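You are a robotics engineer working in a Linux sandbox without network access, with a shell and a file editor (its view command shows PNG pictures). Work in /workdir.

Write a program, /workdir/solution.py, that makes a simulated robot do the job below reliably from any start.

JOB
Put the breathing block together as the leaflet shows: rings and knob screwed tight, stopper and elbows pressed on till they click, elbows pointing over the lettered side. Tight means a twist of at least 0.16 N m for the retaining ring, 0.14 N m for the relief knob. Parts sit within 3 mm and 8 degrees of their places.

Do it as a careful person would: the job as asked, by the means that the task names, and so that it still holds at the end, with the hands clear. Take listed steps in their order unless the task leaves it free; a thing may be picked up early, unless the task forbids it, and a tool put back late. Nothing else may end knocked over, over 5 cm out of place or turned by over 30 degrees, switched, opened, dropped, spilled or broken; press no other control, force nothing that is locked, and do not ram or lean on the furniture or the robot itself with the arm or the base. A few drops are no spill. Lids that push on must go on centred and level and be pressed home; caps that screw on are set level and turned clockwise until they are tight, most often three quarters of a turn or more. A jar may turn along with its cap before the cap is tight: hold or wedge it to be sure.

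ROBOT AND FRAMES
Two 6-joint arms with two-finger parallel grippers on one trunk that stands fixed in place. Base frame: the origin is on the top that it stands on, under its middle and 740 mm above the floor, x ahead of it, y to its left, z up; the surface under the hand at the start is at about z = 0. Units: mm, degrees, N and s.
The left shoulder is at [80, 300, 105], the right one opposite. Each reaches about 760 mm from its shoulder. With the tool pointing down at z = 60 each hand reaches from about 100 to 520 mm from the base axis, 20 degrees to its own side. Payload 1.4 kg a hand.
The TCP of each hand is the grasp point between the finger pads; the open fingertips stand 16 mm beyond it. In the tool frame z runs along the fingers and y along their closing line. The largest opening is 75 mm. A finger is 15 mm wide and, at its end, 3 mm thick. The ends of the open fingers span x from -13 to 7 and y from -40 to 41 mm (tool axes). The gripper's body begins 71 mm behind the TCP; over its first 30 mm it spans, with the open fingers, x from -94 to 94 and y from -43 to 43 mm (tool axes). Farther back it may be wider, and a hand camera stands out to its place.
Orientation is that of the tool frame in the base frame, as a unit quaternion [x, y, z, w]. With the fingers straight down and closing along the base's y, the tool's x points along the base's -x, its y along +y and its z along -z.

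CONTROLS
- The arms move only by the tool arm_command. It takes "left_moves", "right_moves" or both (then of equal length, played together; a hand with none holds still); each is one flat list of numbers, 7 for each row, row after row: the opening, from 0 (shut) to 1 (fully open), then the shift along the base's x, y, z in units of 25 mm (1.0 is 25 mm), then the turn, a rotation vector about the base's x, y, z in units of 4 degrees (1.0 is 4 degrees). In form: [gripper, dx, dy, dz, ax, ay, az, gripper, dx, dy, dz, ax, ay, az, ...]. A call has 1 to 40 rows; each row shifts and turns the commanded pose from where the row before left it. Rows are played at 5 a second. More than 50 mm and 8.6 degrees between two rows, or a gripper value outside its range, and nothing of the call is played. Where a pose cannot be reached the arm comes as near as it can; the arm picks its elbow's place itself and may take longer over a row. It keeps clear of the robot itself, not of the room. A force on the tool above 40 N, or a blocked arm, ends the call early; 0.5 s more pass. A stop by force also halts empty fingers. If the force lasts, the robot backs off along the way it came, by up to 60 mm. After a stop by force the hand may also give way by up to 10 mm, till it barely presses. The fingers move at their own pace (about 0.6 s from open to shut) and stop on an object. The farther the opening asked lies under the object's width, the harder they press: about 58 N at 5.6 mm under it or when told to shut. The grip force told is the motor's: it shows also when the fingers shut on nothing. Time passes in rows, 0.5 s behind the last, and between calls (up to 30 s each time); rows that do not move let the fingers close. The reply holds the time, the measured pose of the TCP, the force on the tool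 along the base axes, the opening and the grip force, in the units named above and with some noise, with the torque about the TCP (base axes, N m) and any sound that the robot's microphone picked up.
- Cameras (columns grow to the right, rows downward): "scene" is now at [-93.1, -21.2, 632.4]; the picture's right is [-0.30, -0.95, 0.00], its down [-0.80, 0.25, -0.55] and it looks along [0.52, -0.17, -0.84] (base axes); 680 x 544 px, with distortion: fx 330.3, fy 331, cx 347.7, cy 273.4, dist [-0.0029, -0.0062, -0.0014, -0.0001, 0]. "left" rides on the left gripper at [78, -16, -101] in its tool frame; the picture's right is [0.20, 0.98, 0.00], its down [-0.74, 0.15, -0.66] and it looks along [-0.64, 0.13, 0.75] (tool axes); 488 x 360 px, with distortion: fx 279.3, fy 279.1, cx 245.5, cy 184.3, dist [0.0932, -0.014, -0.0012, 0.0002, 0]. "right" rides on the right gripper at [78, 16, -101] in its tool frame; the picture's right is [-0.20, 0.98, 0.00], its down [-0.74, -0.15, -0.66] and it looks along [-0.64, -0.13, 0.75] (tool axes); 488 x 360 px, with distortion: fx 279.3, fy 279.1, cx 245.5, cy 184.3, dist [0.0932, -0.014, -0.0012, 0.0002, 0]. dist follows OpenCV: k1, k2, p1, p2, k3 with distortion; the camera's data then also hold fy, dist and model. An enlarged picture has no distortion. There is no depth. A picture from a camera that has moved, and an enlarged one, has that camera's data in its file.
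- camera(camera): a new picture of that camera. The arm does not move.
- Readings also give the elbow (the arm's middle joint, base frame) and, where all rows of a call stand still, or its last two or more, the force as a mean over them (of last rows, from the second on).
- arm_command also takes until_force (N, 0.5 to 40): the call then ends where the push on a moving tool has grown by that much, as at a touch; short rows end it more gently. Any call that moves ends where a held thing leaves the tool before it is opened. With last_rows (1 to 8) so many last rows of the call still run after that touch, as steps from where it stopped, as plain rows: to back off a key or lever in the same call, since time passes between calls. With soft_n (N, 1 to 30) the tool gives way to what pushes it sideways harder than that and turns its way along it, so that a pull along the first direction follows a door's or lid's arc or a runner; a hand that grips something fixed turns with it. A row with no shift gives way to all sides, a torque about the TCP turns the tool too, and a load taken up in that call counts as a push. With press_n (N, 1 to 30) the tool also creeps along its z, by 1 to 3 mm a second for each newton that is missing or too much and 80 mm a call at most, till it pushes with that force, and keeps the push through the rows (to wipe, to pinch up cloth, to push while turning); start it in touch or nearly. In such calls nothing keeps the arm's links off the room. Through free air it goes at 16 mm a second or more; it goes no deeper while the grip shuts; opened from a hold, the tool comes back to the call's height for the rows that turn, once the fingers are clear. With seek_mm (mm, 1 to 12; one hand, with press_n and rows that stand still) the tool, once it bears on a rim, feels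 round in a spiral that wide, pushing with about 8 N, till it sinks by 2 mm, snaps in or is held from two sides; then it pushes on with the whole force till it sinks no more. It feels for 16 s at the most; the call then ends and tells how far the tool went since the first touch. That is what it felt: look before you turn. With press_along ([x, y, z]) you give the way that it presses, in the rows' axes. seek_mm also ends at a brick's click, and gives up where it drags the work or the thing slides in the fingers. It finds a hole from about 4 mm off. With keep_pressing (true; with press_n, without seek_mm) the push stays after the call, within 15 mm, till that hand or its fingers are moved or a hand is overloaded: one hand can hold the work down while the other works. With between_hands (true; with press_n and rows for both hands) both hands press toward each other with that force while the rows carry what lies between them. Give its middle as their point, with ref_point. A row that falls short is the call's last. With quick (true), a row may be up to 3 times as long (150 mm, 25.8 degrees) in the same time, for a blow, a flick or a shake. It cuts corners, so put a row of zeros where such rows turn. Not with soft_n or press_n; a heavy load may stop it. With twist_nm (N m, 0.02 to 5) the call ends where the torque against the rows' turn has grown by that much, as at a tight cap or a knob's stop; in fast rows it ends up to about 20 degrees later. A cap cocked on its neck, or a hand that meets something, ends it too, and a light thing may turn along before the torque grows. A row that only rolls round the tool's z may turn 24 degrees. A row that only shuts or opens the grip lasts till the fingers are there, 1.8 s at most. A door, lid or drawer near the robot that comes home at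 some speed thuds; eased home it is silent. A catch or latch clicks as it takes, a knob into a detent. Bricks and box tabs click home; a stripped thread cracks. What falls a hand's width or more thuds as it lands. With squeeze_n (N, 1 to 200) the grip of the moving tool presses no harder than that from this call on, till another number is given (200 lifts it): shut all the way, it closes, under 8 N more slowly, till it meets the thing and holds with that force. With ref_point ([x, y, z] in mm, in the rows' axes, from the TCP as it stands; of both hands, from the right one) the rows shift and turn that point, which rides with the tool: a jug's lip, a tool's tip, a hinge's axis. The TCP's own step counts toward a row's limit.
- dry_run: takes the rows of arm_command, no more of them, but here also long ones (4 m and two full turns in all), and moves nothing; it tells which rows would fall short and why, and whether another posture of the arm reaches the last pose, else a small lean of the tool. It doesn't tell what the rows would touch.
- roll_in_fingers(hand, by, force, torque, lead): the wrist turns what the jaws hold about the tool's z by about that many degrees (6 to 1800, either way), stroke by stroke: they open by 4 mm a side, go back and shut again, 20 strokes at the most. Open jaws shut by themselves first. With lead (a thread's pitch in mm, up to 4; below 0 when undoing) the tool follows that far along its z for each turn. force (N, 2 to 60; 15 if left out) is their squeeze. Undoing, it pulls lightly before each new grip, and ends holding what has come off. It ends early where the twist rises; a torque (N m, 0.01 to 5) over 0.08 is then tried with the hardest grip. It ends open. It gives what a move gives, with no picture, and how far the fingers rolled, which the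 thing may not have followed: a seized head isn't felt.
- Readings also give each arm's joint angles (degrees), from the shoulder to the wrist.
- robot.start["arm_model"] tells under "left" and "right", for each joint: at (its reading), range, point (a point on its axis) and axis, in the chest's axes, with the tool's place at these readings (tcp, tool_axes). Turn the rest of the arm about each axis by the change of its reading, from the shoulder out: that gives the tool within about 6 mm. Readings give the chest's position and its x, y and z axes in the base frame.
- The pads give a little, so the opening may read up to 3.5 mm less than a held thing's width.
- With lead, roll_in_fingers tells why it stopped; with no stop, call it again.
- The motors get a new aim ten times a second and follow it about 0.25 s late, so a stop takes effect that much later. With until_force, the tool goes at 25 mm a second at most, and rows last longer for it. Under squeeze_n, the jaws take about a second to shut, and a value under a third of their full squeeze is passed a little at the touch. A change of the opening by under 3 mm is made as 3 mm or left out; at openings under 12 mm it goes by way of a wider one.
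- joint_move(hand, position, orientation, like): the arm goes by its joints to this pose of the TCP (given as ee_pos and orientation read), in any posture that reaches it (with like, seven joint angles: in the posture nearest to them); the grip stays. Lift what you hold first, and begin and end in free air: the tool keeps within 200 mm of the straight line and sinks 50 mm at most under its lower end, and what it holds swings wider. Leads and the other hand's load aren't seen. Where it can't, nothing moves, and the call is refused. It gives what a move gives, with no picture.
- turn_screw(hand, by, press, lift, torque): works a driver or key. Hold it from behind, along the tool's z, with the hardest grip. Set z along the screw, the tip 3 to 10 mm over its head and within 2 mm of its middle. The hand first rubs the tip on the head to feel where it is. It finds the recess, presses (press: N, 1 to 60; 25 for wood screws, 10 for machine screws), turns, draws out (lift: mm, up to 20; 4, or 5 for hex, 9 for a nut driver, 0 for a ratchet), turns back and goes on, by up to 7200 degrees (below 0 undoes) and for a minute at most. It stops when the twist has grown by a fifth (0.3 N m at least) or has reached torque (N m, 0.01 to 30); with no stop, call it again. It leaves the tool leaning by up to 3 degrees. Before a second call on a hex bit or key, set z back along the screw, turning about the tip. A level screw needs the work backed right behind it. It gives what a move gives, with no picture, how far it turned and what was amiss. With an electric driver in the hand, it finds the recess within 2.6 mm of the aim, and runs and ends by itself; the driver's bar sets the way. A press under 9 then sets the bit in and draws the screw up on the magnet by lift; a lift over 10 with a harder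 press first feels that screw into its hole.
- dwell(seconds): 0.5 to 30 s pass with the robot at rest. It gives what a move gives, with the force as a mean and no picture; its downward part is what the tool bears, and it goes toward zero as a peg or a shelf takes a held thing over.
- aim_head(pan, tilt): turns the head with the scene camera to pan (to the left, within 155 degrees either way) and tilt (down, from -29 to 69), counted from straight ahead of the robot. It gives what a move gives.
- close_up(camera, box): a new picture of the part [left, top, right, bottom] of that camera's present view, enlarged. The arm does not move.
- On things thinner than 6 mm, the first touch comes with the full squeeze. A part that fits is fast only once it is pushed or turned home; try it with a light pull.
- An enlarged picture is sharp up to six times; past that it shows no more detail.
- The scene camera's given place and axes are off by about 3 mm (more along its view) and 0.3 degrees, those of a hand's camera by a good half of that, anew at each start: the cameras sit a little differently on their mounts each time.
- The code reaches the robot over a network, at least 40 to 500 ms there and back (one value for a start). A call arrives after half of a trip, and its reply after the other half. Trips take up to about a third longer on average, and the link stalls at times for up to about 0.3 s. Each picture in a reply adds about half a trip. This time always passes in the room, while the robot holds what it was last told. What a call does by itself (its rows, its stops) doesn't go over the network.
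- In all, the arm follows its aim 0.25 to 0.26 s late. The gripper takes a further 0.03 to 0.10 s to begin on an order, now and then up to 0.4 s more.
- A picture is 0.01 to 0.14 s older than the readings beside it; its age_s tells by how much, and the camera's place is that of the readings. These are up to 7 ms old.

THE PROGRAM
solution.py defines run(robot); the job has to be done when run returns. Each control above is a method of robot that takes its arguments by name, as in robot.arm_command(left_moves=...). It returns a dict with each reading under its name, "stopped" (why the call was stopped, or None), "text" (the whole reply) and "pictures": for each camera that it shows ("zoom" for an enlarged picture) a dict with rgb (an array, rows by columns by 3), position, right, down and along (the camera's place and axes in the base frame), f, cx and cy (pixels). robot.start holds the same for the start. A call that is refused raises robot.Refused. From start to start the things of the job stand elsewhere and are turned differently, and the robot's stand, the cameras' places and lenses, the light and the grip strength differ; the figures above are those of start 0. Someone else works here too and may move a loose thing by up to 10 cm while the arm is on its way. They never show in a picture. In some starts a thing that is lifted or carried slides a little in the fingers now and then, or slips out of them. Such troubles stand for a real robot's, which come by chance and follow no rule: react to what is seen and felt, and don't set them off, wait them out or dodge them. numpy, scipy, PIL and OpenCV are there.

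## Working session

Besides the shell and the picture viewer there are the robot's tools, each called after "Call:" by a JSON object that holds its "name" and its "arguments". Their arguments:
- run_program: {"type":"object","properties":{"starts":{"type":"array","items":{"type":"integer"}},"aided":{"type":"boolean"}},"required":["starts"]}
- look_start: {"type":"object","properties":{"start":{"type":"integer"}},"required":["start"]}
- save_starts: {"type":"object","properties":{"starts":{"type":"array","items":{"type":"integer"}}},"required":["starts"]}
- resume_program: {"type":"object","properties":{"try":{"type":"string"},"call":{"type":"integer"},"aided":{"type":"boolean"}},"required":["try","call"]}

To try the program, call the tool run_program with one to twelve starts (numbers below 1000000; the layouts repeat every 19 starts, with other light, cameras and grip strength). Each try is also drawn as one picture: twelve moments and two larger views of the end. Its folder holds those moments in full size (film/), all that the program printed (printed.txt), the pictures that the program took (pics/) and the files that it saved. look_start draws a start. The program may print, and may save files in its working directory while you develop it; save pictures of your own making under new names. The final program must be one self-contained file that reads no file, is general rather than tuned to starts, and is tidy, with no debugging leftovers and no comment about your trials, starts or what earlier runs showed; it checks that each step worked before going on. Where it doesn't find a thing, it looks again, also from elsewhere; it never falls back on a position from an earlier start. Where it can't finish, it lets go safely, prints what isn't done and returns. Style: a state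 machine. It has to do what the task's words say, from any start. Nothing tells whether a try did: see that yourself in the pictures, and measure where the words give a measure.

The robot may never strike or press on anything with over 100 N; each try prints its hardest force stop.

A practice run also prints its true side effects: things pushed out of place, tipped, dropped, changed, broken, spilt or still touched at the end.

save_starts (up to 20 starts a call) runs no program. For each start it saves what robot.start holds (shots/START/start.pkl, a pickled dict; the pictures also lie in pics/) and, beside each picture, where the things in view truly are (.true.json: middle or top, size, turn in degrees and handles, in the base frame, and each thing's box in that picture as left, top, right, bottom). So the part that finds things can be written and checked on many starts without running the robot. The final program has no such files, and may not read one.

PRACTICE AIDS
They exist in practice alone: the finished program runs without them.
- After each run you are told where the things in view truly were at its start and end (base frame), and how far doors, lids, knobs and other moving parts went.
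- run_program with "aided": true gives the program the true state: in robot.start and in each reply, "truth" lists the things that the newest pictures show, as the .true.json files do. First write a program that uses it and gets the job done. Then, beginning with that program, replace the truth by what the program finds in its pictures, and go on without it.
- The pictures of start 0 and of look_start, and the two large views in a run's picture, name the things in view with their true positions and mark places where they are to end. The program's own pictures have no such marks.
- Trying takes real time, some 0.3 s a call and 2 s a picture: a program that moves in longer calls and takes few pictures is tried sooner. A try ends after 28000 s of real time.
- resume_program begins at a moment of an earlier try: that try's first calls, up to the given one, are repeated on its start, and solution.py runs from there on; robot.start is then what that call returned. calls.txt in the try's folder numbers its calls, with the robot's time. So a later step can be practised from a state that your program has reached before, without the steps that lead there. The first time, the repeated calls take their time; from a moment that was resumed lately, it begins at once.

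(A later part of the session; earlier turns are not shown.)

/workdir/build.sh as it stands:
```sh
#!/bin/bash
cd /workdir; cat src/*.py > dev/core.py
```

```bash
cd /workdir; ./build.sh; diff -rq src tmp/src_033; sed -n 1,420p dev/core.py
```

```text
"""Put the breathing block together as its leaflet shows.

The scene camera finds the block and the loose parts. The hand cameras calibrate the arms on the
block, guide each grasp, and measure the held part against its port before it goes in. All seeing
is done by fitting the known outlines of the things to the edges in a picture.
Units are mm, degrees, N and N m. Poses are 4 x 4 matrices.
"""
from contextlib import suppress
from copy import copy
from dataclasses import dataclass
from enum import Enum
from itertools import islice, product

import cv2
import numpy as np
from numpy.linalg import inv, norm
from scipy.optimize import least_squares
from scipy.spatial.transform import Rotation


class Setback(Exception):
    """A step did not go as it should."""


TROUBLES = (Setback, ArithmeticError, LookupError, ValueError, cv2.error)      # all that a step can be begun anew after


# ---------------------------------------------------------------------------------- poses

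X, Y, Z = np.eye(3)


def pose(place=(0, 0, 0), turn=(0, 0, 0)):
    """Pose, or stack of poses, from a place and a rotation vector."""
    place, turn = np.broadcast_arrays(np.asarray(place, float), np.asarray(turn, float))
    shape = place.shape[:-1]
    result = np.zeros(shape + (4, 4))
    result[..., :3, :3] = Rotation.from_rotvec(np.radians(turn).reshape(-1, 3)).as_matrix().reshape(shape + (3, 3))
    result[..., :3, 3] = place
    result[..., 3, 3] = 1
    return result


def about(axis, degrees):
    return pose(turn=np.multiply.outer(degrees, axis))


def along(axis, distance):
    return pose(np.multiply.outer(distance, axis))


def apply(frame, points):
    """Points given in a frame, or in each of a stack of frames, as seen from outside it."""
    points = np.asarray(points, float)
    if points.ndim == 1:
        return frame[..., :3, :3] @ points + frame[..., :3, 3]
    return points @ frame[..., :3, :3].swapaxes(-1, -2) + frame[..., None, :3, 3]


def change(old, new):
    """Shift and rotation vector, in the outer axes, that lead from one pose to another."""
    turn = new[..., :3, :3] @ old[..., :3, :3].swapaxes(-1, -2)
    turn = Rotation.from_matrix(turn.reshape(-1, 3, 3)).as_rotvec(degrees=True).reshape(turn.shape[:-1])
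    return np.concatenate([new[..., :3, 3] - old[..., :3, 3], turn], -1)


def changed(old, step, pivot=(0, 0, 0)):
    """A pose shifted and turned, in the outer axes, about a point of its own."""
    centre = apply(old, pivot)
    return pose(centre + step[..., :3], step[..., 3:]) @ pose(-centre) @ old


def yaw_of(frame):
    """Bearing of a frame that leans about its y axis or about its x axis."""
    return wrapped(bearing(frame[:, 1]) - 90) if abs(frame[2, 1]) < 0.8 else bearing(frame[:, 0])


def lean_of(frame):
    return np.degrees(np.arccos(np.clip(frame[..., 2, 2], -1, 1)))


def lean_toward(frame, yaw):
    """By how much a frame's z axis leans toward a bearing."""
    return bearing((about(Z, -yaw) @ frame)[..., 2::-2, 2])


def bearing(vector):
    return np.degrees(np.arctan2(vector[..., 1], vector[..., 0]))


def wrapped(degrees):
    return (degrees + 180) % 360 - 180


def aligning(a, b):
    """The shortest rotation that takes direction a to direction b."""
    axis = np.cross(a, b)
    return about(axis / (norm(axis) + 1e-12), np.degrees(np.arctan2(norm(axis), a @ b)))


# ---------------------------------------------------------------------------------- shapes

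class Turned:
    """A solid of revolution. Its profile runs up the outside, as (radius, height) corners."""

    def __init__(self, profile, place=pose(), unseen=(), clear=False):
        self.profile = np.array(profile, float)
        self.place, self.clear = place, clear
        self.circles = [c for i, c in enumerate(self.profile) if c[0] > 0 and i not in unseen]
        self.radius, self.top = self.profile.max(0)
        self.foot = self.profile[:, 1].min()

    def edges(self, eye, step):
        """Points and tangents of the circles and of the side outlines."""
        eye = apply(inv(self.place), eye)
        points, tangents = [], []
        for radius, height in self.circles:
            a = np.linspace(0, 2 * np.pi, max(6, int(2 * np.pi * radius / step)), endpoint=False) + height
            points.append(np.c_[radius * np.cos(a), radius * np.sin(a), height + 0 * a])
            tangents.append(np.c_[-np.sin(a), np.cos(a), 0 * a])
        for (radius, low), (_, high) in zip(self.profile, self.profile[1:]):
            if high - low > 4 and radius < norm(eye[:2]):
                heights = np.linspace(low + 1, high - 1, max(2, int((high - low) / step)))
                for side in (-1, 1):
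                    a = np.arctan2(eye[1], eye[0]) + side * np.arccos(radius / norm(eye[:2]))
                    points.append(np.outer(heights, Z) + [radius * np.cos(a), radius * np.sin(a), 0])
                    tangents.append(np.tile(Z, (len(heights), 1)))
        return apply(self.place, np.vstack(points)), np.vstack(tangents) @ self.place[:3, :3].T

    def hides(self, points, eye):
        hidden = np.zeros(len(points), bool)
        if self.clear:
            return hidden
        back = inv(self.place)
        points = apply(back, points)
        rays = apply(back, eye) - points
        rays /= norm(rays, axis=1, keepdims=True)
        middle = Z * (self.top + self.foot) / 2
        near = norm(np.cross(middle - points, rays), axis=1) < np.hypot(self.radius, self.top - middle[2])
        p, d = points[near], rays[near]
        (r0, z0), (dr, dz) = self.profile[:-1].T, np.diff(self.profile, axis=0).T
        dz = np.where(abs(dz) < 1e-3, 1e-3, dz)
        u, v = r0 + dr / dz * (p[:, 2:] - z0), dr / dz * d[:, 2:]
        a = (d[:, :2] ** 2).sum(1, keepdims=True) - v * v + 1e-12
        b = (p[:, :2] * d[:, :2]).sum(1, keepdims=True) - u * v
        square = b * b - a * ((p[:, :2] ** 2).sum(1, keepdims=True) - u * u)
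        for side in (-1, 1):
            way = (side * np.sqrt(abs(square)) - b) / a
            share = (p[:, 2:] + way * d[:, 2:] - z0) / dz
            hidden[near] |= ((square > 0) & (way > 0.35) & (share >= 0) & (share <= 1)).any(1)
        return hidden


class Lines:
    """Straight edges, given as pairs of end points."""

    def __init__(self, ends):
        self.ends = np.array(ends, float)
        self.length = norm(self.ends[:, 1] - self.ends[:, 0], axis=1).sum()

    def edges(self, eye, step):
        points, tangents = [], []
        for a, b in self.ends:
            shares = np.linspace(0.08, 0.92, max(2, int(norm(b - a) / step)))
            points.append(a + np.outer(shares, b - a))
            tangents.append(np.tile((b - a) / norm(b - a), (len(shares), 1)))
        return np.vstack(points), np.vstack(tangents)

    def hides(self, points, eye):
        return np.zeros(len(points), bool)


def rectangle(half, height):
    corners = [(x * half[0], y * half[1], height) for x, y in ((1, 1), (-1, 1), (-1, -1), (1, -1), (1, 1))]
    return Lines(list(zip(corners, corners[1:])))


class Box:
    """A box that stands on the origin. It only hides things."""

    def __init__(self, half, height):
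        self.corners = np.array([(-half[0], -half[1], 0), (*half, height)])

    def edges(self, eye, step):
        return np.zeros((2, 0, 3))

    def hides(self, points, eye):
        ways = (self.corners[:, None] - points) / (eye - points + 1e-9)
        return np.maximum(ways.min(0).max(1), 0) < ways.max(0).min(1)


class Shape:
    """Several pieces in one frame."""

    def __init__(self, *pieces):
        self.pieces = pieces

    def edges(self, eye, step):
        points, tangents = map(np.vstack, zip(*(piece.edges(eye, step) for piece in self.pieces)))
        shown = ~self.hides(points, eye)
        return points[shown], tangents[shown]

    def hides(self, points, eye):
        return np.any([piece.hides(points, eye) for piece in self.pieces], axis=0)


class Placed:
    """A shape at a pose."""

    def __init__(self, shape, place):
        self.shape, self.place = shape, place

    def edges(self, eye, step):
        points, tangents = self.shape.edges(apply(inv(self.place), eye), step)
        return apply(self.place, points), tangents @ self.place[:3, :3].T

    def hides(self, points, eye):
        back = inv(self.place)
        return self.shape.hides(apply(back, points), apply(back, eye))


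class Fingers(Lines):
    """Both fingers at one opening, in the tool frame."""
    CORNERS = np.array([(8.36, 21.0, -50.06), (8.15, 6.32, -14.47), (7.93, 1.64, 12.61), (7.2, -0.78, 12.56),
                        (-2.62, -0.91, 12.35), (-15.03, -0.88, -1.37), (-41.88, 0.91, -31.27)])

    def __init__(self, opening):
        self.half = opening / 2
        corners = self.CORNERS + Y * self.half
        super().__init__([(a * side, b * side) for side in (X + Y + Z, X - Y + Z)
                          for a, b in zip(corners, corners[1:])])

    def hides(self, points, eye):
        rays = eye - points
        way = (8 - points[:, 0]) / rays[:, 0]
        _, y, z = (points + way[:, None] * rays).T
        thickness = np.interp(z, (-50, -14, 13), (22, 7.3, 2.7))
        hidden = (way > 0) & (z < 13.5) & (abs(y) > self.half - 1.5) & (abs(y) < self.half + thickness)
        hidden |= (way > 0) & (z < -56)
        for side in (-1, 1):
            way = (side * (self.half - 1.5) - points[:, 1]) / (rays[:, 1] + 1e-9)
            x, _, z = (points + way[:, None] * rays).T
            hidden |= (way > 0) & (x < 8) & (z < 14) & (z < 17 + 1.1 * x)
        return hidden


# ---------------------------------------------------------------------------------- seeing

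@dataclass
class Fit:
    """A fitted pose. The score is the share of the outline that lies on edges of the picture."""
    place: np.ndarray
    score: float = 0.0


class Lens:
    """Projection of one picture."""

    def __init__(self, picture, place=None):
        self.size = np.array(picture["rgb"].shape[1::-1])
        self.focal = np.array([picture["f"], picture.get("fy", picture["f"])])
        self.centre = np.array([picture["cx"], picture["cy"]])
        self.distortion = picture.get("dist", np.zeros(5))
        if place is None:
            axes = np.array([picture["right"], picture["down"], picture["along"]]).T
            place = pose(picture["position"], Rotation.from_matrix(axes).as_rotvec(degrees=True))
        self.place, self.eye = place, place[:3, 3]

    def depth(self, points):
        return (points - self.eye) @ self.place[:3, 2]

    def pixels(self, points):
        local = (points - self.eye) @ self.place[:3, :3]
        x, y = np.moveaxis(np.clip(local[..., :2] / np.maximum(local[..., 2:], 1e-3), -2, 2), -1, 0)
        k1, k2, p1, p2, k3 = self.distortion
        r = x * x + y * y
        k = 1 + r * (k1 + r * (k2 + r * k3)) + 2 * p1 * y + 2 * p2 * x
        return np.stack([x * k + p2 * r, y * k + p1 * r], -1) * self.focal + self.centre

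    def on_level(self, pixel, height):
        """The point at a given height that a pixel shows."""
        aim = np.array(pixel, float)
        for _ in range(4):
            ray = self.place[:3, :3] @ np.r_[(aim - self.centre) / self.focal, 1]
            aim += pixel - self.pixels(self.eye + ray)
        return self.eye + ray * (height - self.eye[2]) / min(ray[2], -1e-3)

    def shows(self, pixels, border=3):
        return ((pixels > border) & (pixels < self.size - 1 - border)).all(-1)

    def box_round(self, point, radius):
        """The part of the picture, enlarged six times at most, that holds a ball."""
        half = np.clip(radius * self.focal[1] / max(self.depth(point), 1) / self.size[1], 1 / 12, 1 / 2) * self.size
        middle = np.clip(self.pixels(point), half, self.size - half)
        return np.r_[middle - half, middle + half].tolist()

    def in_line(self, points, middle, radius):
        """Which points are seen where a ball is."""
        return norm(self.pixels(points) - self.pixels(middle), axis=-1) < radius * self.focal[0] / self.depth(middle)

    @staticmethod
    def sample(layer, pixels):
        flat = pixels.astype(np.float32).reshape(len(pixels), -1, 2)
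        return cv2.remap(layer, flat, None, cv2.INTER_CUBIC).reshape(pixels.shape[:-1] + layer.shape[2:])


class Snapshot(Lens):
    """A blurred picture, to compare colours."""

    def __init__(self, picture):
        super().__init__(picture)
        self.image = cv2.GaussianBlur(picture["rgb"].astype(np.float32), (0, 0), 2.2)

    def colours(self, points):
        return self.sample(self.image, self.pixels(points))


class View(Lens):
    """A picture with its edges. Covers are the shapes that may stand before what is sought."""
    BINS = 8

    def __init__(self, picture, place=None, covers=()):
        super().__init__(picture, place)
        self.picture, self.covers = picture, list(covers)
        image = cv2.GaussianBlur(picture["rgb"].astype(np.float32), (0, 0), 0.8)
        self.dx, self.dy = cv2.Scharr(image, -1, 1, 0) / 32, cv2.Scharr(image, -1, 0, 1) / 32
        self.slope = np.sqrt((self.dx ** 2 + self.dy ** 2).mean(-1))
        self.grain = float(np.clip(np.quantile(self.slope[::3, ::3], 0.4), 0.3, 1.5))
        self.hsv = cv2.cvtColor(image / 255, cv2.COLOR_RGB2HSV)
        self.maps, self.masks = self.direction_maps(), {}

    def covered(self, covers):
        view = copy(self)
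        view.covers = covers
        return view

    def tinted(self, tint):
        """Mask of the pixels at or beside a colour."""
        if tint not in self.masks:
            off = self.hsv - np.float32(tint[::2])
            off[..., 0] = wrapped(off[..., 0])
            self.masks[tint] = cv2.dilate((abs(off) <= tint[1::2]).all(-1).astype(np.uint8), np.ones((5, 5)))
        return self.masks[tint]

    def outline(self, shape, place, step, covered=True):
        """Visible edge points of a shape, with their pixels and their normals in the picture."""
        points, tangents = Placed(shape, place).edges(self.eye, step)
        shown = self.shows(self.pixels(points))
        for cover in self.covers if covered else ():
            shown[shown] = ~cover.hides(points[shown], self.eye)
        points, tangents = points[shown], tangents[shown]
        pixels = self.pixels(points)
        run = self.pixels(points + 0.05 * tangents) - pixels
        return points, pixels, run[:, ::-1] * (1, -1) / (norm(run, axis=1, keepdims=True) + 1e-12)

    @staticmethod
    def sides(pixels, normals):
        """Which of eight ways each point of an outline faces."""
        offsets = pixels - pixels.sum(0) / max(len(pixels), 1)
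        return (bearing(normals * np.sign((offsets * normals).sum(1, keepdims=True))) // 45 % 8).astype(int)

    def direction_maps(self):
        """For each direction, a blurred map of the edges that run that way."""
        strength = np.maximum(self.slope - 1.5 * self.grain, 0)
        strength /= strength + 4 * self.grain
        angle = np.arctan2(2 * (self.dx * self.dy).sum(-1), (self.dx ** 2 - self.dy ** 2).sum(-1))
        return np.array([cv2.GaussianBlur(strength * (np.maximum(np.cos(angle - a), 0) ** 2 - 0.25), (0, 0), 1.3)
                         for a in np.linspace(0, 2 * np.pi, self.BINS, endpoint=False, dtype=np.float32)])

    def search(self, lines, spots, yaws, tint=None):
        """Likely poses of a large shape of straight edges among spots and yaws, the best first."""
        maps = self.maps * (1 if tint is None else self.tinted(tint))
        maps = np.array([cv2.GaussianBlur(layer, (0, 0), 1.5) for layer in maps])
        scores = []
        for yaw in yaws:
            points, tangents = Placed(lines, about(Z, yaw)).edges(self.eye, lines.length / 60)
            pixels = self.pixels(spots[:, None] + points)
            run = self.pixels(spots[:, None] + points + tangents) - pixels
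            bins = np.round((bearing(run) + 90) / 180 * self.BINS).astype(int) % self.BINS
            x, y = np.moveaxis(np.clip(np.round(pixels).astype(int), 0, self.size - 1), -1, 0)
            scores.append((maps[bins, y, x] * self.shows(pixels)).mean(1))
        turns, scores = np.argmax(scores, 0), np.max(scores, 0)
        while scores.max() > 0:
            best = scores.argmax()
            yield pose(spots[best], Z * yaws[turns[best]])
            scores[norm(spots - spots[best], axis=1) < 20] = 0

    def scan(self, shape, stances, middle, tint, step, reach=60):
        """Likely poses of a small shape anywhere in the picture, the best first. Stances are poses over the origin."""
        mask = self.tinted(tint)
        maps, found = self.maps * mask, []
        for cell in np.mgrid[reach:self.size[0] + reach:2 * reach, reach:self.size[1] + reach:2 * reach].reshape(2, -1).T:
            x, y = cell = np.minimum(cell, self.size - reach)
            if not mask[y - reach:y + reach, x - reach:x + reach].any():
                continue
            for stance in stances:
                centre = apply(stance, middle)
                spot = self.on_level(cell, centre[2])
                if self.depth(spot) > 2 * self.focal[0]:
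                    break
                _, pixels, normals = self.outline(shape, pose(spot - centre) @ stance, step, covered=False)
                sides = self.sides(pixels, normals) // 2      # a match on all sides counts for more than a strong one on a few
                scores = sum(np.sqrt(np.maximum(self.shift_scores(maps, pixels[sides == side], normals[sides == side], reach), 0))
                             for side in range(4))
                shift = np.array(cv2.minMaxLoc(scores)[3]) - reach
                found.append(Fit(pose(self.on_level(cell + shift, centre[2]) - centre) @ stance, scores.max()))
        return sorted(found, key=lambda fit: -fit.score)

    def shift_scores(self, maps, pixels, normals, reach):
        """How well an outline matches at each shift of up to so many pixels."""
        bins = np.round(bearing(normals) / 180 * self.BINS).astype(int) % self.BINS
        scores = np.zeros((2 * reach + 1, 2 * reach + 1), np.float32)
        for (x, y), k in zip((np.round(pixels).astype(int) - reach).tolist(), bins):
            patch = maps[k][max(y, 0):y + 2 * reach + 1, max(x, 0):x + 2 * reach + 1]
            top, left = max(-y, 0), max(-x, 0)
            scores[top:top + patch.shape[0], left:left + patch.shape[1]] += patch
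        return scores / max(len(pixels), 1)

    def crossings(self, pixels, normals, reach, count):
        """Offsets and weights of the strongest edges met along each normal."""
```

```bash
cd /workdir; sed -n 420,870p dev/core.py
```

```text
        """Offsets and weights of the strongest edges met along each normal."""
        ways = np.arange(-reach - 1, reach + 1.01, 0.5)
        probes = pixels[:, None] + normals[:, None] * ways[:, None]
        dx, dy = self.sample(self.dx, probes), self.sample(self.dy, probes)
        nx, ny = normals.T.astype(np.float32)[:, :, None, None]
        across = np.sqrt(((dx * nx + dy * ny) ** 2).mean(-1))
        aslant = np.sqrt(((dy * nx - dx * ny) ** 2).mean(-1))
        a, b, c = across[:, :-2], across[:, 1:-1], across[:, 2:]
        strength = np.maximum(b - 1.5 * aslant[:, 1:-1] - self.grain, 0)
        weights = np.where((b > a) & (b >= c), strength / (strength + 3 * self.grain), 0)
        offsets = ways[1:-1] + 0.25 * (a - c) / np.minimum(a - 2 * b + c, -1e-6)
        best = np.argsort(-weights, 1)[:, :count]
        return np.take_along_axis(offsets, best, 1).astype(np.float32), np.take_along_axis(weights, best, 1)

    def rates(self, points, pivot):
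        """Pixels that each point moves for a unit of shift, and of turn about the pivot."""
        arms = np.radians(points - pivot)
        moves = np.stack([axis + 0 * arms for axis in (X, Y, Z)] + [np.cross(axis, arms) for axis in (X, Y, Z)], 1)
        return (self.pixels(points[:, None] + 0.01 * moves) - self.pixels(points)[:, None]) / 0.01

    def locate(self, shape, guess, doubt, middle, step, peaks=2):
        """Fit a shape near a guessed pose. Doubt gives the guess's likely error in shift and turn."""
        doubt = np.maximum(np.array(doubt, float), 1e-3)
        points, pixels, normals = self.outline(shape, guess, step)
        if len(points) < 20:
            return Fit(guess)
        prior = np.diag(doubt ** -2)
        rate = self.rates(points, apply(guess, middle)).mean(0)
        spread = inv(prior + rate @ rate.T / 2)
        reach = int(np.clip(3 * norm(rate * doubt[:, None], axis=0).max(), 3, 120))
        scores = self.shift_scores(self.maps, pixels, normals, reach)
        tops = np.argwhere((scores == cv2.dilate(scores, np.ones((11, 11)))) & (scores >= 0.6 * scores.max()))
        tops = sorted(tops, key=lambda top: -scores[tuple(top)])[:peaks]
        scatter = np.random.default_rng(0).normal(size=(40, 6)) @ np.linalg.cholesky(spread).T
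        scatter[0] = 0
        fits = [Fit(guess)]
        for top in tops:
            fit = Fit(changed(guess, spread @ rate @ (top[::-1] - reach) / 2, middle))
            for trials, span, blur in ((scatter, 14, 3.0), (0.3 * scatter[:10], 5, 1.5), (scatter[:1], 3, 0.8)):
                fit = self.refine(shape, fit.place, guess, prior, middle, step, trials, span, blur)
            fits.append(fit)
        return max(fits, key=lambda fit: fit.score)

    def refine(self, shape, place, guess, prior, middle, step, trials, span, blur):
        """Draw the outline onto the nearest edges from several trial poses and keep the best."""
        points, pixels, normals = self.outline(shape, place, step)
        if len(points) < 20:
            return Fit(place)
        offsets, weights = self.crossings(pixels, normals, span, 2 + span // 4)
        slopes = np.einsum("nij,nj->ni", self.rates(points, apply(place, middle)), normals)
        drift = change(guess @ pose(middle), place @ pose(middle))
        trust = 300 / max(len(points), 150)
        for width in np.geomspace(blur, max(blur / 2.5, 0.7), 8):
            misses = offsets - (trials @ slopes.T).astype(np.float32)[..., None]
            pulls = weights * np.exp(misses ** 2 * np.float32(-0.5 / width ** 2))
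            nearest = pulls.argmax(-1)[..., None]
            miss, pull = (np.take_along_axis(a, nearest, -1)[..., 0] for a in (misses, pulls))
            stiffness = trust * (pull[:, None] * slopes.T) @ slopes + prior
            force = trust * (pull * miss) @ slopes - (drift + trials) @ prior
            trials = trials + np.linalg.solve(stiffness, force[..., None])[..., 0]
        best = pull.sum(1).argmax()
        return Fit(changed(place, trials[best], middle), float(pull[best].mean()))

    def tally(self, shape, place, step):
        """The points of a placed shape that lie within about a millimetre of an edge, less those that do not."""
        _, pixels, normals = self.outline(shape, place, step)
        if len(pixels) < 20:
            return 0.0
        scale = self.focal[0] / self.depth(place[:3, 3])
        offsets, weights = self.crossings(pixels, normals, int(2 * scale) + 1, 3)
        return ((weights * np.exp(-(offsets / 1.2 / scale) ** 2)).max(1) - 0.3).sum()

    def support(self, shape, place, tint, step):
        """How well a placed shape is borne out by edges of its colour on all of its sides."""
        _, pixels, normals = self.outline(shape, place, step)
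        whole = self.pixels(Placed(shape, place).edges(self.eye, step)[0])
        if len(pixels) < max(20, 0.35 * len(whole)) or self.shows(whole).mean() < 0.7:
            return 0.0
        offsets, weights = self.crossings(pixels, normals, 3, 2)
        pulls = (weights * np.exp(-offsets ** 2)).max(1)
        sides = self.sides(pixels, normals)
        counts = np.bincount(sides)
        shares = (np.bincount(sides, pulls) + pulls.mean()) / (counts + 1)
        x, y = np.round(pixels).astype(int).T
        harmonic_mean = 1 / np.average(1 / (shares + 0.02), weights=np.sqrt(counts + 1))
        return float(np.sqrt(self.tinted(tint)[y, x].mean()) * harmonic_mean)


# ---------------------------------------------------------------------------------- the kit

def port(x, y, outer, bore, top, floor):
    return Turned([(outer, 40), (outer, top - 0.9), (outer - 0.9, top), (bore + 1.2, top), (bore, top - 1.2),
                   (bore, 40), (floor, 40.25), (0, 40.25)], pose((x, y, 0)), unseen=(5,))


# The block's frame is on the table under its middle. Its lettered side faces along -y.
PORTS = {
    "INSP valve": port(-82, 30, 23.1, 18.9, 56, 11.9),
    "EXP valve": port(0, 30, 23.1, 18.9, 56, 11.9),
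    "relief": port(82, 30, 17.1, 10.95, 62, 6.85),
    "INSP": port(-82, -42, 13.5, 9.5, 54, 5.9),
    "EXP": port(0, -42, 13.5, 9.5, 54, 5.9),
    "oxygen": port(82, -42, 13.0, 8.5, 50, 5.9),
}
VALVES, RELIEF, HOSES, OXYGEN = ("INSP valve", "EXP valve"), ("relief",), ("INSP", "EXP"), ("oxygen",)
BLOCK_HALF, BLOCK_TOP = (120, 70), 40
BLOCK, BLOCK_RIM = Shape(*PORTS.values(), Box(BLOCK_HALF, BLOCK_TOP - 1)), rectangle(BLOCK_HALF, BLOCK_TOP)

TRAY_HALF, TRAY_FLOOR, TRAY_TOP = (130, 120), 8, 14
TRAY_MAT = rectangle((125, 115), 10)

# The leaflet leans back. Its frame is at the middle of its lower edge.
LEAFLET_HALF, LEAFLET_TOP = 210, np.array([0, 134, 265])
LEAFLET = Lines([[X * x + LEAFLET_TOP * v / 297 for x in (-210, 210)] for v in (0, 96, 183, 270, 297)]
                + [[X * x + LEAFLET_TOP * v / 297 for v in (0, 297)] for x in (-210, -200, -120, 40, 200, 210)]
                + [[X * x + LEAFLET_TOP * v / 297 for v in (96, 270)] for x in (-40, 120)])

# Colours, as the middle and the half width of their hue, saturation and value.
MINT, GREEN = (152, 22, 0.45, 0.25, 0.7, 0.35), (138, 20, 0.8, 0.25, 0.5, 0.45)
BLUE, RED, YELLOW = (215, 20, 0.75, 0.3, 0.6, 0.45), (5, 20, 0.75, 0.3, 0.6, 0.45), (48, 22, 0.75, 0.3, 0.6, 0.45)
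BLACK, WHITE = (0, 180, 0.5, 0.5, 0, 0.38), (0, 180, 0, 0.25, 1, 0.5)
GREY, CLEAR = (0, 180, 0, 0.28, 0.5, 0.42), (0, 180, 0, 0.42, 1, 0.75)


@dataclass(eq=False)
class Kind:
    """A kind of part. Its frame is at the middle of its foot, with z up as it is mounted."""
    name: str
    ports: tuple
    joint: str          # loose, screw or press
    tint: tuple
    shape: Shape
    width: float        # where it is gripped
    hold: float         # height on the part that the fingertips reach down to
    entry: float        # height of its foot over the table where it first meets its port
    rest: float         # height of its foot when it is home
    clarity: float = 0.6        # the usual score of its outline
    either_way_up: bool = False

    def __post_init__(self):
        self.body = self.shape.pieces[0]
        self.round = len(self.shape.pieces) == 1
        self.height, self.radius = self.body.top, self.body.radius
        self.middle = Z * self.height / 2
        self.size = np.hypot(self.radius if self.round else SPOUT.top, self.height / 2)
        radii, heights = self.body.profile.T
        self.tipping = np.degrees(np.arctan2(radii[heights == 0].max(), self.height / 2))
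        self.belly = heights[radii.argmax()]
        self.points = np.vstack([piece.edges(X * 500, 5)[0] for piece in self.shape.pieces])

    def lowest(self, place):
        """Height of its lowest point."""
        ups = [(place @ piece.place)[2] for piece in self.shape.pieces]
        return min(up[3] + min(piece.profile @ (-norm(up[:2]), up[2])) for piece, up in zip(self.shape.pieces, ups))

    def grounded(self, place, level):
        return along(Z, level - self.lowest(place)) @ place

    def stances(self, how):
        """The ways in which it may be turned when it stands, has fallen on level ground, or leans on something."""
        if how == "upright":
            leans = [pose()]
        elif how == "askew":
            leans = list(about(Y, np.arange(20, 90 if self.either_way_up else 180, 28)))
        else:
            hull = cv2.convexHull(np.float32(np.r_[self.body.profile, self.body.profile * (-1, 1)]))[:, 0]
            leans = [about(Y, bearing(side)) for side in np.roll(hull, -1, 0) - hull if side[1] > 7.5]
            if not self.round:      # it rolls or tips onto its spout
                leans = [about(Y, 90 * side) @ about(Z, 10 * side) for side in (1, -1)] + list(about(X, (33.5, 90)))
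            leans += [] if self.either_way_up else [about(Y, 180)]
        return [about(Z, yaw) @ lean for lean in leans
                for yaw in range(0, 1 if self.round and abs(lean[2, 2]) > 0.99 else 360, 30 if how == "askew" else 15)]


SEAT = Kind("valve seat", VALVES, "loose", BLACK, Shape(Turned(
    [(0, 0), (17.5, 0), (18.45, 1), (18.45, 7.9), (15.65, 7.9), (15.65, 24.8), (14.45, 26), (12.55, 26), (4, 26),
     (2.3, 26), (2.3, 39.5), (0.9, 41), (0, 41)])), width=31.3, hold=17, entry=56, rest=40)
DISC = Kind("valve disc", VALVES, "loose", WHITE, Shape(Turned(
    [(2.85, 0), (13.55, 0), (13.55, 2), (6, 2), (6, 12), (2.85, 12), (2.85, 0)], unseen=(6,))),
    width=12, hold=5, entry=81, rest=66, clarity=0.65)
DOME = Kind("valve dome", VALVES, "loose", CLEAR, Shape(Turned(
    [(17.5, 0), (18.45, 0.9), (18.45, 6), (22.55, 6), (22.55, 9), (18.5, 9), (18.5, 34.2), (17, 35.7), (0, 37),
     (0, 34.7), (16.3, 33.3), (16.3, 0.9)], unseen=(0,), clear=True)), width=37, hold=20, entry=66, rest=50, clarity=0.37)
RING = Kind("retaining ring", VALVES, "screw", BLUE, Shape(Turned(
    [(24.7, 0), (27.95, 0), (27.95, 15.2), (27.15, 16), (19.07, 16), (19.07, 13), (23.5, 13), (23.5, 1.2), (24.7, 0)],
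    unseen=(6, 8))), width=55.5, hold=4, entry=73, rest=46.7)
POPPET = Kind("relief poppet", RELIEF, "loose", YELLOW, Shape(Turned(
    [(0, 0), (9.5, 0), (10.5, 1), (10.5, 3.9), (6.17, 3.9), (6.17, 30.65), (4.72, 32), (0, 32)])),
    width=12.3, hold=22, entry=62, rest=40)
SPRING = Kind("relief spring", RELIEF, "loose", GREY, Shape(Turned(
    [(6.9, 0), (9.8, 0), (9.8, 1.9), (9.4, 1.9), (9.4, 27.8), (9.8, 27.8), (9.8, 29.7), (6.9, 29.7), (6.9, 27.8),
     (6.9, 0)], unseen=(3, 4, 9))), width=19.6, hold=19, entry=72, rest=44, clarity=0.55, either_way_up=True)
KNOB = Kind("relief knob", RELIEF, "screw", RED, Shape(Turned(
    [(0, 26), (17.5, 26), (17.5, 1.2), (18.7, 0), (21.9, 0), (21.9, 29.3), (19.44, 31.9), (12.04, 31.9), (0, 31.9)],
    unseen=(1,))), width=43.8, hold=14, entry=64, rest=50)
SENSOR = Kind("flow sensor", HOSES, "loose", YELLOW, Shape(Turned(
    [(5.45, 0), (8, 0), (9, 1), (9, 11.9), (9, 16.1), (9, 27), (8, 28), (5.45, 28), (5.45, 0)], unseen=(8,))),
    width=18, hold=16, entry=54, rest=40, either_way_up=True)
SPOUT = Turned([(10.55, 13), (10.55, 38.4), (8.8, 38.4), (8.8, 13)], pose((0, 0, 24.7), (90, 0, 0)), unseen=(0, 3))
ELBOW = Kind("hose elbow", HOSES, "press", GREY, Shape(Turned(
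    [(0, 0), (17, 0), (17, 35), (14, 38), (0, 38)]), SPOUT), width=34, hold=18, entry=68, rest=40, clarity=0.55)
STOPPER = Kind("port stopper", OXYGEN, "press", GREEN, Shape(Turned(
    [(0, 0), (6.7, 0), (7.7, 1), (7.7, 9), (12.95, 9), (12.95, 19.5), (11.45, 21), (0, 21)])),
    width=25.9, hold=13.5, entry=50, rest=41)
KINDS = (SEAT, DISC, DOME, RING, POPPET, SPRING, KNOB, SENSOR, ELBOW, STOPPER)      # in the leaflet's order


# ---------------------------------------------------------------------------------- the arms

LIMITS = np.array([(-145, 145), (-80, 110), (22, 165), (-82, 82), (-75, 75), (-113, 113)], float)
WRIST, TIP = np.array([(-44, 0, -166.3), (0, 0, 14.5)])         # in the tool frame
UPPER_ARM, FOREARM, PALM, CROOK = 264, 252.3, 74, 13.75
FRICTION = np.array([0.15, 0.15, 0.15, 0.45, 0.5, 0.55])         # degrees by which a moving joint trails
ROW_UNITS = np.array([25, 25, 25, 4, 4, 4])
FULL_OPENING = 75
RISE, PARKED = np.array([(0, -5, 0, 0, 0, 0), (140, 30, 50, 70, 0, 0)], float)
FOLDED = (-12, 97, 68, 0)                                        # shoulder, elbow, nod and sway
INWARD = 70                                                      # farthest swing toward the other arm
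TRUNK = ((0, 0, 700, 60), (0, 0, 50, 95))                        # as upright cylinders: x, y, top and radius
FOOT = ((400, 50), (130, 80))                                    # the same about an arm's first axis


def slant(degrees):
    return np.multiply.outer(np.sin(np.radians(degrees)), X) + np.multiply.outer(np.cos(np.radians(degrees)), Z)


def forward(joints):
    """Tool pose over the arm's foot for these joint angles."""
    swing, shoulder, elbow, nod, sway, roll = np.moveaxis(joints, -1, 0)
    pitch = shoulder + elbow + nod
    wrist = (20, 0, 105.1) + UPPER_ARM * slant(shoulder) + FOREARM * slant(shoulder + elbow - CROOK) + PALM * slant(pitch)
    return about(Z, swing) @ pose(wrist) @ about(Y, pitch) @ about(X, sway) @ about(Z, roll) @ pose(-WRIST)


def inverse(tool):
    """Joint angles for a tool pose over the arm's foot. Out of reach, the elbow stays at its limit."""
    wrist = apply(tool, WRIST)
    swing = bearing(wrist)
    local = about(Z, -swing) @ tool
    pitch = np.degrees(np.arctan2(local[..., 0, 2], local[..., 2, 2])) % 360
    span = apply(local, WRIST) - (20, 0, 105.1) - PALM * slant(pitch)
    cosine = ((span ** 2).sum(-1) - UPPER_ARM ** 2 - FOREARM ** 2) / (2 * UPPER_ARM * FOREARM)
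    elbow = np.clip(np.degrees(np.arccos(np.clip(cosine, -1, 1))) + CROOK, *LIMITS[2])
    shoulder = bearing(span[..., ::-2]) - bearing((UPPER_ARM * Z + FOREARM * slant(elbow - CROOK))[..., ::-2])
    sway = -np.degrees(np.arcsin(np.clip(local[..., 1, 2], -1, 1)))
    return np.stack([swing, shoulder, elbow, pitch - shoulder - elbow, sway, bearing(local[..., 1, 1::-1])], -1)


def hand(yaw, tilt):
    """Tool orientation with a level closing line, whose fingers lean from straight down toward a bearing."""
    return about(Z, yaw) @ about(Y, 180 - np.asarray(tilt, float))


def sweep(stations, pace=42):
    """Rows of joint angles that pass through stations, at so many mm a row, and ease off at both ends."""
    fine = np.vstack([np.linspace(a, b, 30) for a, b in zip(stations, stations[1:])])
    tools = forward(fine)
    steps = change(tools[:-1], tools[1:])
    rows = np.r_[0, np.maximum(norm(steps[:, :3], axis=1) / pace, norm(steps[:, 3:], axis=1) / 6.5).cumsum()]
    count = int(rows[-1]) + 3
    paces = np.minimum(np.minimum(np.arange(count), np.arange(count)[::-1]) + 1, 3)
    return np.array([np.interp(paces.cumsum() / paces.sum() * rows[-1], rows, angle) for angle in fine.T]).T


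class Arm:
    """One arm. It keeps a model of where the tool truly is for given readings, and moves by that model."""
    # Likely errors: joint zeros, sag of three joints, backlash of the swing, pose of the foot, pose of the tool.
    DOUBT = np.r_[[2.0] * 6, [0.7] * 3, 0.1, [4.0] * 3, 0.6, 0.6, 0.1, [1.5] * 3, [0.3] * 3]

    def __init__(self, robot, side):
        self.robot, self.side = robot, side
        self.outward = 1 if side == "left" else -1
        self.signs = np.array([-self.outward, 1, 1, 1, -self.outward, -self.outward])
        self.foot = pose(np.multiply(robot.start["arm_model"][side]["point"][0], (1, 1, 0)))
        self.errors, self.backlash = np.zeros(len(self.DOUBT)), 0.0
        self.joints, self.opening = np.zeros(6), FULL_OPENING
        self.read(robot.start)
        self.aim_at(self.joints)
        self.picture, self.calibrated = robot.start["pictures"][side], False
        self.mount = inv(self.tool) @ Lens(self.picture).place

    def read(self, reply):
        """Take in a reply. The rounded joint angles and the noisy tool pose are merged."""
        angles = (np.delete(reply[self.side + "_joint angles"], 2) - (0, 0, 0, 0, 90, 0)) * self.signs
        turn = Rotation.from_quat(reply[self.side + "_orientation"]).as_rotvec(degrees=True)
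        noise = np.array([0.12, 0.12, 0.12, 0.06, 0.06, 0.06])
        miss = change(self.foot @ forward(angles), pose(reply[self.side + "_ee_pos"], turn)) / noise
        rates = self.rates(angles) / noise
        angles += np.linalg.solve(rates @ rates.T + np.eye(6) / 0.035 ** 2, rates @ miss)
        self.backlash = np.clip(self.backlash + (angles[0] - self.joints[0]) / 0.15, -1, 1)
        self.joints, self.reply = angles, reply
        self.width = reply[self.side + "_grip_width"]
        self.force, self.moment = np.array(reply[self.side + "_ft_force"]), np.array(reply[self.side + "_moment"])

    @staticmethod
    def rates(joints):
        """Shift and turn of the tool for a degree of each joint, one row for each."""
        return change(forward(joints), forward(joints + 0.01 * np.eye(6))) / 0.01

    def limited(self, joints):
        """Joint angles within the limits. The other joints make up for one that is at its limit, in place more than in turn."""
        near, weights = np.clip(joints, *LIMITS.T), (1, 1, 1, 0.5, 0.5, 0.5)
        free = near == joints
        for _ in range(0 if free.all() else 2):
            miss = change(forward(near), forward(joints))
            near[free] += np.linalg.lstsq((self.rates(near)[free] * weights).T, miss * weights, rcond=0.01)[0]
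        return np.clip(near, *LIMITS.T)

    @staticmethod
    def bends(joints, errors):
        upper, fore, palm = np.moveaxis(np.sin(np.radians(joints[..., 1:4].cumsum(-1) - (0, CROOK, 0))), -1, 0)
        bends = errors[:6] + 0 * joints
        bends[..., 1:4] += errors[6:9] * np.stack([1.4 * upper + fore + 0.3 * palm, fore + 0.3 * palm, palm], -1)
        return bends

    def tool_at(self, joints, errors=None, backlash=0.0):
        errors = self.errors if errors is None else errors
        true = joints + self.bends(joints, errors)
        true[..., 0] -= (0.1 + errors[9]) * backlash
        return self.foot @ pose(errors[10:13], errors[13:16]) @ forward(true) @ pose(errors[16:19], errors[19:])

    def joints_for(self, tool):
        errors = self.errors
        true = inverse(inv(self.foot @ pose(errors[10:13], errors[13:16])) @ tool @ inv(pose(errors[16:19], errors[19:])))
        return true - self.bends(true - self.bends(true, errors), errors)

    def leeway(self, joints):
        """Degrees left to the nearest joint limit, or till the arm swings too near to the trunk."""
        to_limits = np.minimum(joints - LIMITS[:, 0], LIMITS[:, 1] - joints).min(-1)
        return np.minimum(to_limits, INWARD + self.outward * joints[..., 0])

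    @property
    def tool(self):
        return self.tool_at(self.joints, backlash=self.backlash)

    def calibrate(self, sightings):
        """Fit the errors to sightings, each of readings, backlash and the tool pose seen. Tell the misses."""
        joints, backlash, seen = map(np.array, zip(*sightings))

        def misses(errors):
            miss = change(self.tool_at(joints, errors, backlash), seen) / (0.3, 0.3, 0.3, 0.15, 0.15, 0.15)
            return np.r_[miss.ravel(), errors / self.DOUBT]

        self.errors = least_squares(misses, self.errors, loss="soft_l1", f_scale=2.5).x
        return norm(change(self.tool_at(joints, backlash=backlash), seen)[:, :3], axis=1)

    def aim_at(self, joints):
        """Note that the robot's aim has been set anew."""
        self.aim, self.wanted, self.ways, self.lag = joints, joints, np.zeros(6), np.zeros(6)

    def play(self, aims, **options):
        """Send joint aims as rows, and tell why they were stopped, if they were."""
        for first in range(0, len(aims), 40):
            tools = forward(np.vstack([self.aim, aims[first:first + 40]]))
            rows = np.insert(change(tools[:-1], tools[1:]) / ROW_UNITS, 0, self.opening / FULL_OPENING, 1)
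            try:
                self.read(self.robot.arm_command(**{self.side + "_moves": rows.ravel().tolist()}, **options))
            except self.robot.Refused as refusal:
                self.wanted = self.aim - self.lag
                return str(refusal)
            self.aim = aims[first:first + 40][-1]
            short = norm(change(tools[-1], forward(self.joints))[:3]) > 16 + 2 * norm(self.force)
            if self.reply["stopped"] or short:
                self.aim_at(self.joints)
                return self.reply["stopped"] or "the arm fell short"
        return None

    def follow(self, path, **options):
        """Go through joint angles, leading each joint by its friction and its lasting lag."""
        aims = []
        for joints in map(self.limited, path):
            self.ways = np.clip(self.ways + (joints - self.wanted) / FRICTION, -1, 1)
            self.wanted = joints
            aims.append(joints + self.lag + FRICTION * self.ways)
        return self.play(np.clip(aims + aims[-1:], *LIMITS.T), **options)

    def go(self, path, free=True):
        """Follow a path to its end. Moves in free air teach the lasting lag."""
        start = self.wanted
        stopped = self.follow(path)
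        if stopped:
            raise Setback(stopped)
        if free:
            miss, rates = self.wanted - self.joints_for(self.tool), self.rates(self.joints)[:, :3]
            wrist = 0.3 * miss[3:] * (abs(self.wanted - start)[3:] > 3)
            rest = np.linalg.solve(rates[:3].T, np.clip(0.6 * miss @ rates, -3, 3) - wrist @ rates[3:])
            self.lag = np.clip(self.lag + np.r_[rest, wrist], -3, 3)

    @property
    def goal(self):
        return self.tool_at(self.wanted)

    def move(self, goal, pace=12, free=True):
        """Go straight to a tool pose, at so many mm a row."""
        step = change(self.goal, goal)
        rows = int(max(norm(step[:3]) / pace, norm(step[3:]) / 6)) + 1
        self.go(self.joints_for(changed(self.goal, np.outer(np.arange(1, rows + 1) / rows, step))), free)

    def settle(self):
        """Repeat the last aim, with the lag that was learnt, till the tool is about there."""
        for _ in range(4):
            if norm(change(self.goal, self.tool)[:3]) > 2.5:
                self.go([self.wanted])

    def high_way(self, joints):
        """Stations that rise, fold the arm, swing it round high over the bench, and come down to joint angles."""
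        start, end = ([angles, angles + RISE, np.r_[angles[0], FOLDED, angles[5]]] for angles in (self.wanted, joints))
        return start + end[::-1]

    def travel(self, joints):
        self.go(sweep(self.high_way(joints)))

    def park(self):
        """Get out of the way. Rows add up small errors in the robot's aim, which a move to a given pose clears."""
        parked = PARKED * (self.outward, 1, 1, 1, 1, 1)
        if abs(self.wanted - parked).max() > 3:
            self.travel(parked)
            tool = self.foot @ forward(parked)
            with suppress(self.robot.Refused):
                self.read(self.robot.joint_move(hand=self.side, position=tool[:3, 3].tolist(),
                                                orientation=Rotation.from_matrix(tool[:3, :3]).as_quat().tolist()))
                self.aim_at(self.joints if self.reply["stopped"] else parked)

    def grip(self, opening, squeeze=200):
        self.opening = min(opening, FULL_OPENING)
        self.play(np.array([self.aim] * 2), squeeze_n=squeeze)

    def look(self, covers=(), point=None, radius=None):
        """A picture of the hand's camera, enlarged round a point if one is given."""
        place = self.tool @ self.mount
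        if point is None:
            picture = self.robot.camera(camera=self.side)["pictures"][self.side]
        else:
            box = Lens(self.picture, place).box_round(point, radius)
            picture = self.robot.close_up(camera=self.side, box=box)["pictures"]["zoom"]
        return View(picture, place, [Placed(Fingers(self.width), self.tool), *covers])

    def find_mount(self):
        """Correct the camera's place on the hand by where it sees the fingers."""
        view = View(self.look().picture, self.mount)
        fit = view.locate(Fingers(self.width), pose(), (2, 2, 2, 0.15, 0.15, 0.15), view.eye, 1.2)
        if fit.score > 0.4:
            self.mount = inv(fit.place) @ self.mount


# ---------------------------------------------------------------------------------- the bench

@dataclass(eq=False)
class Part:
    kind: Kind
    place: np.ndarray
```

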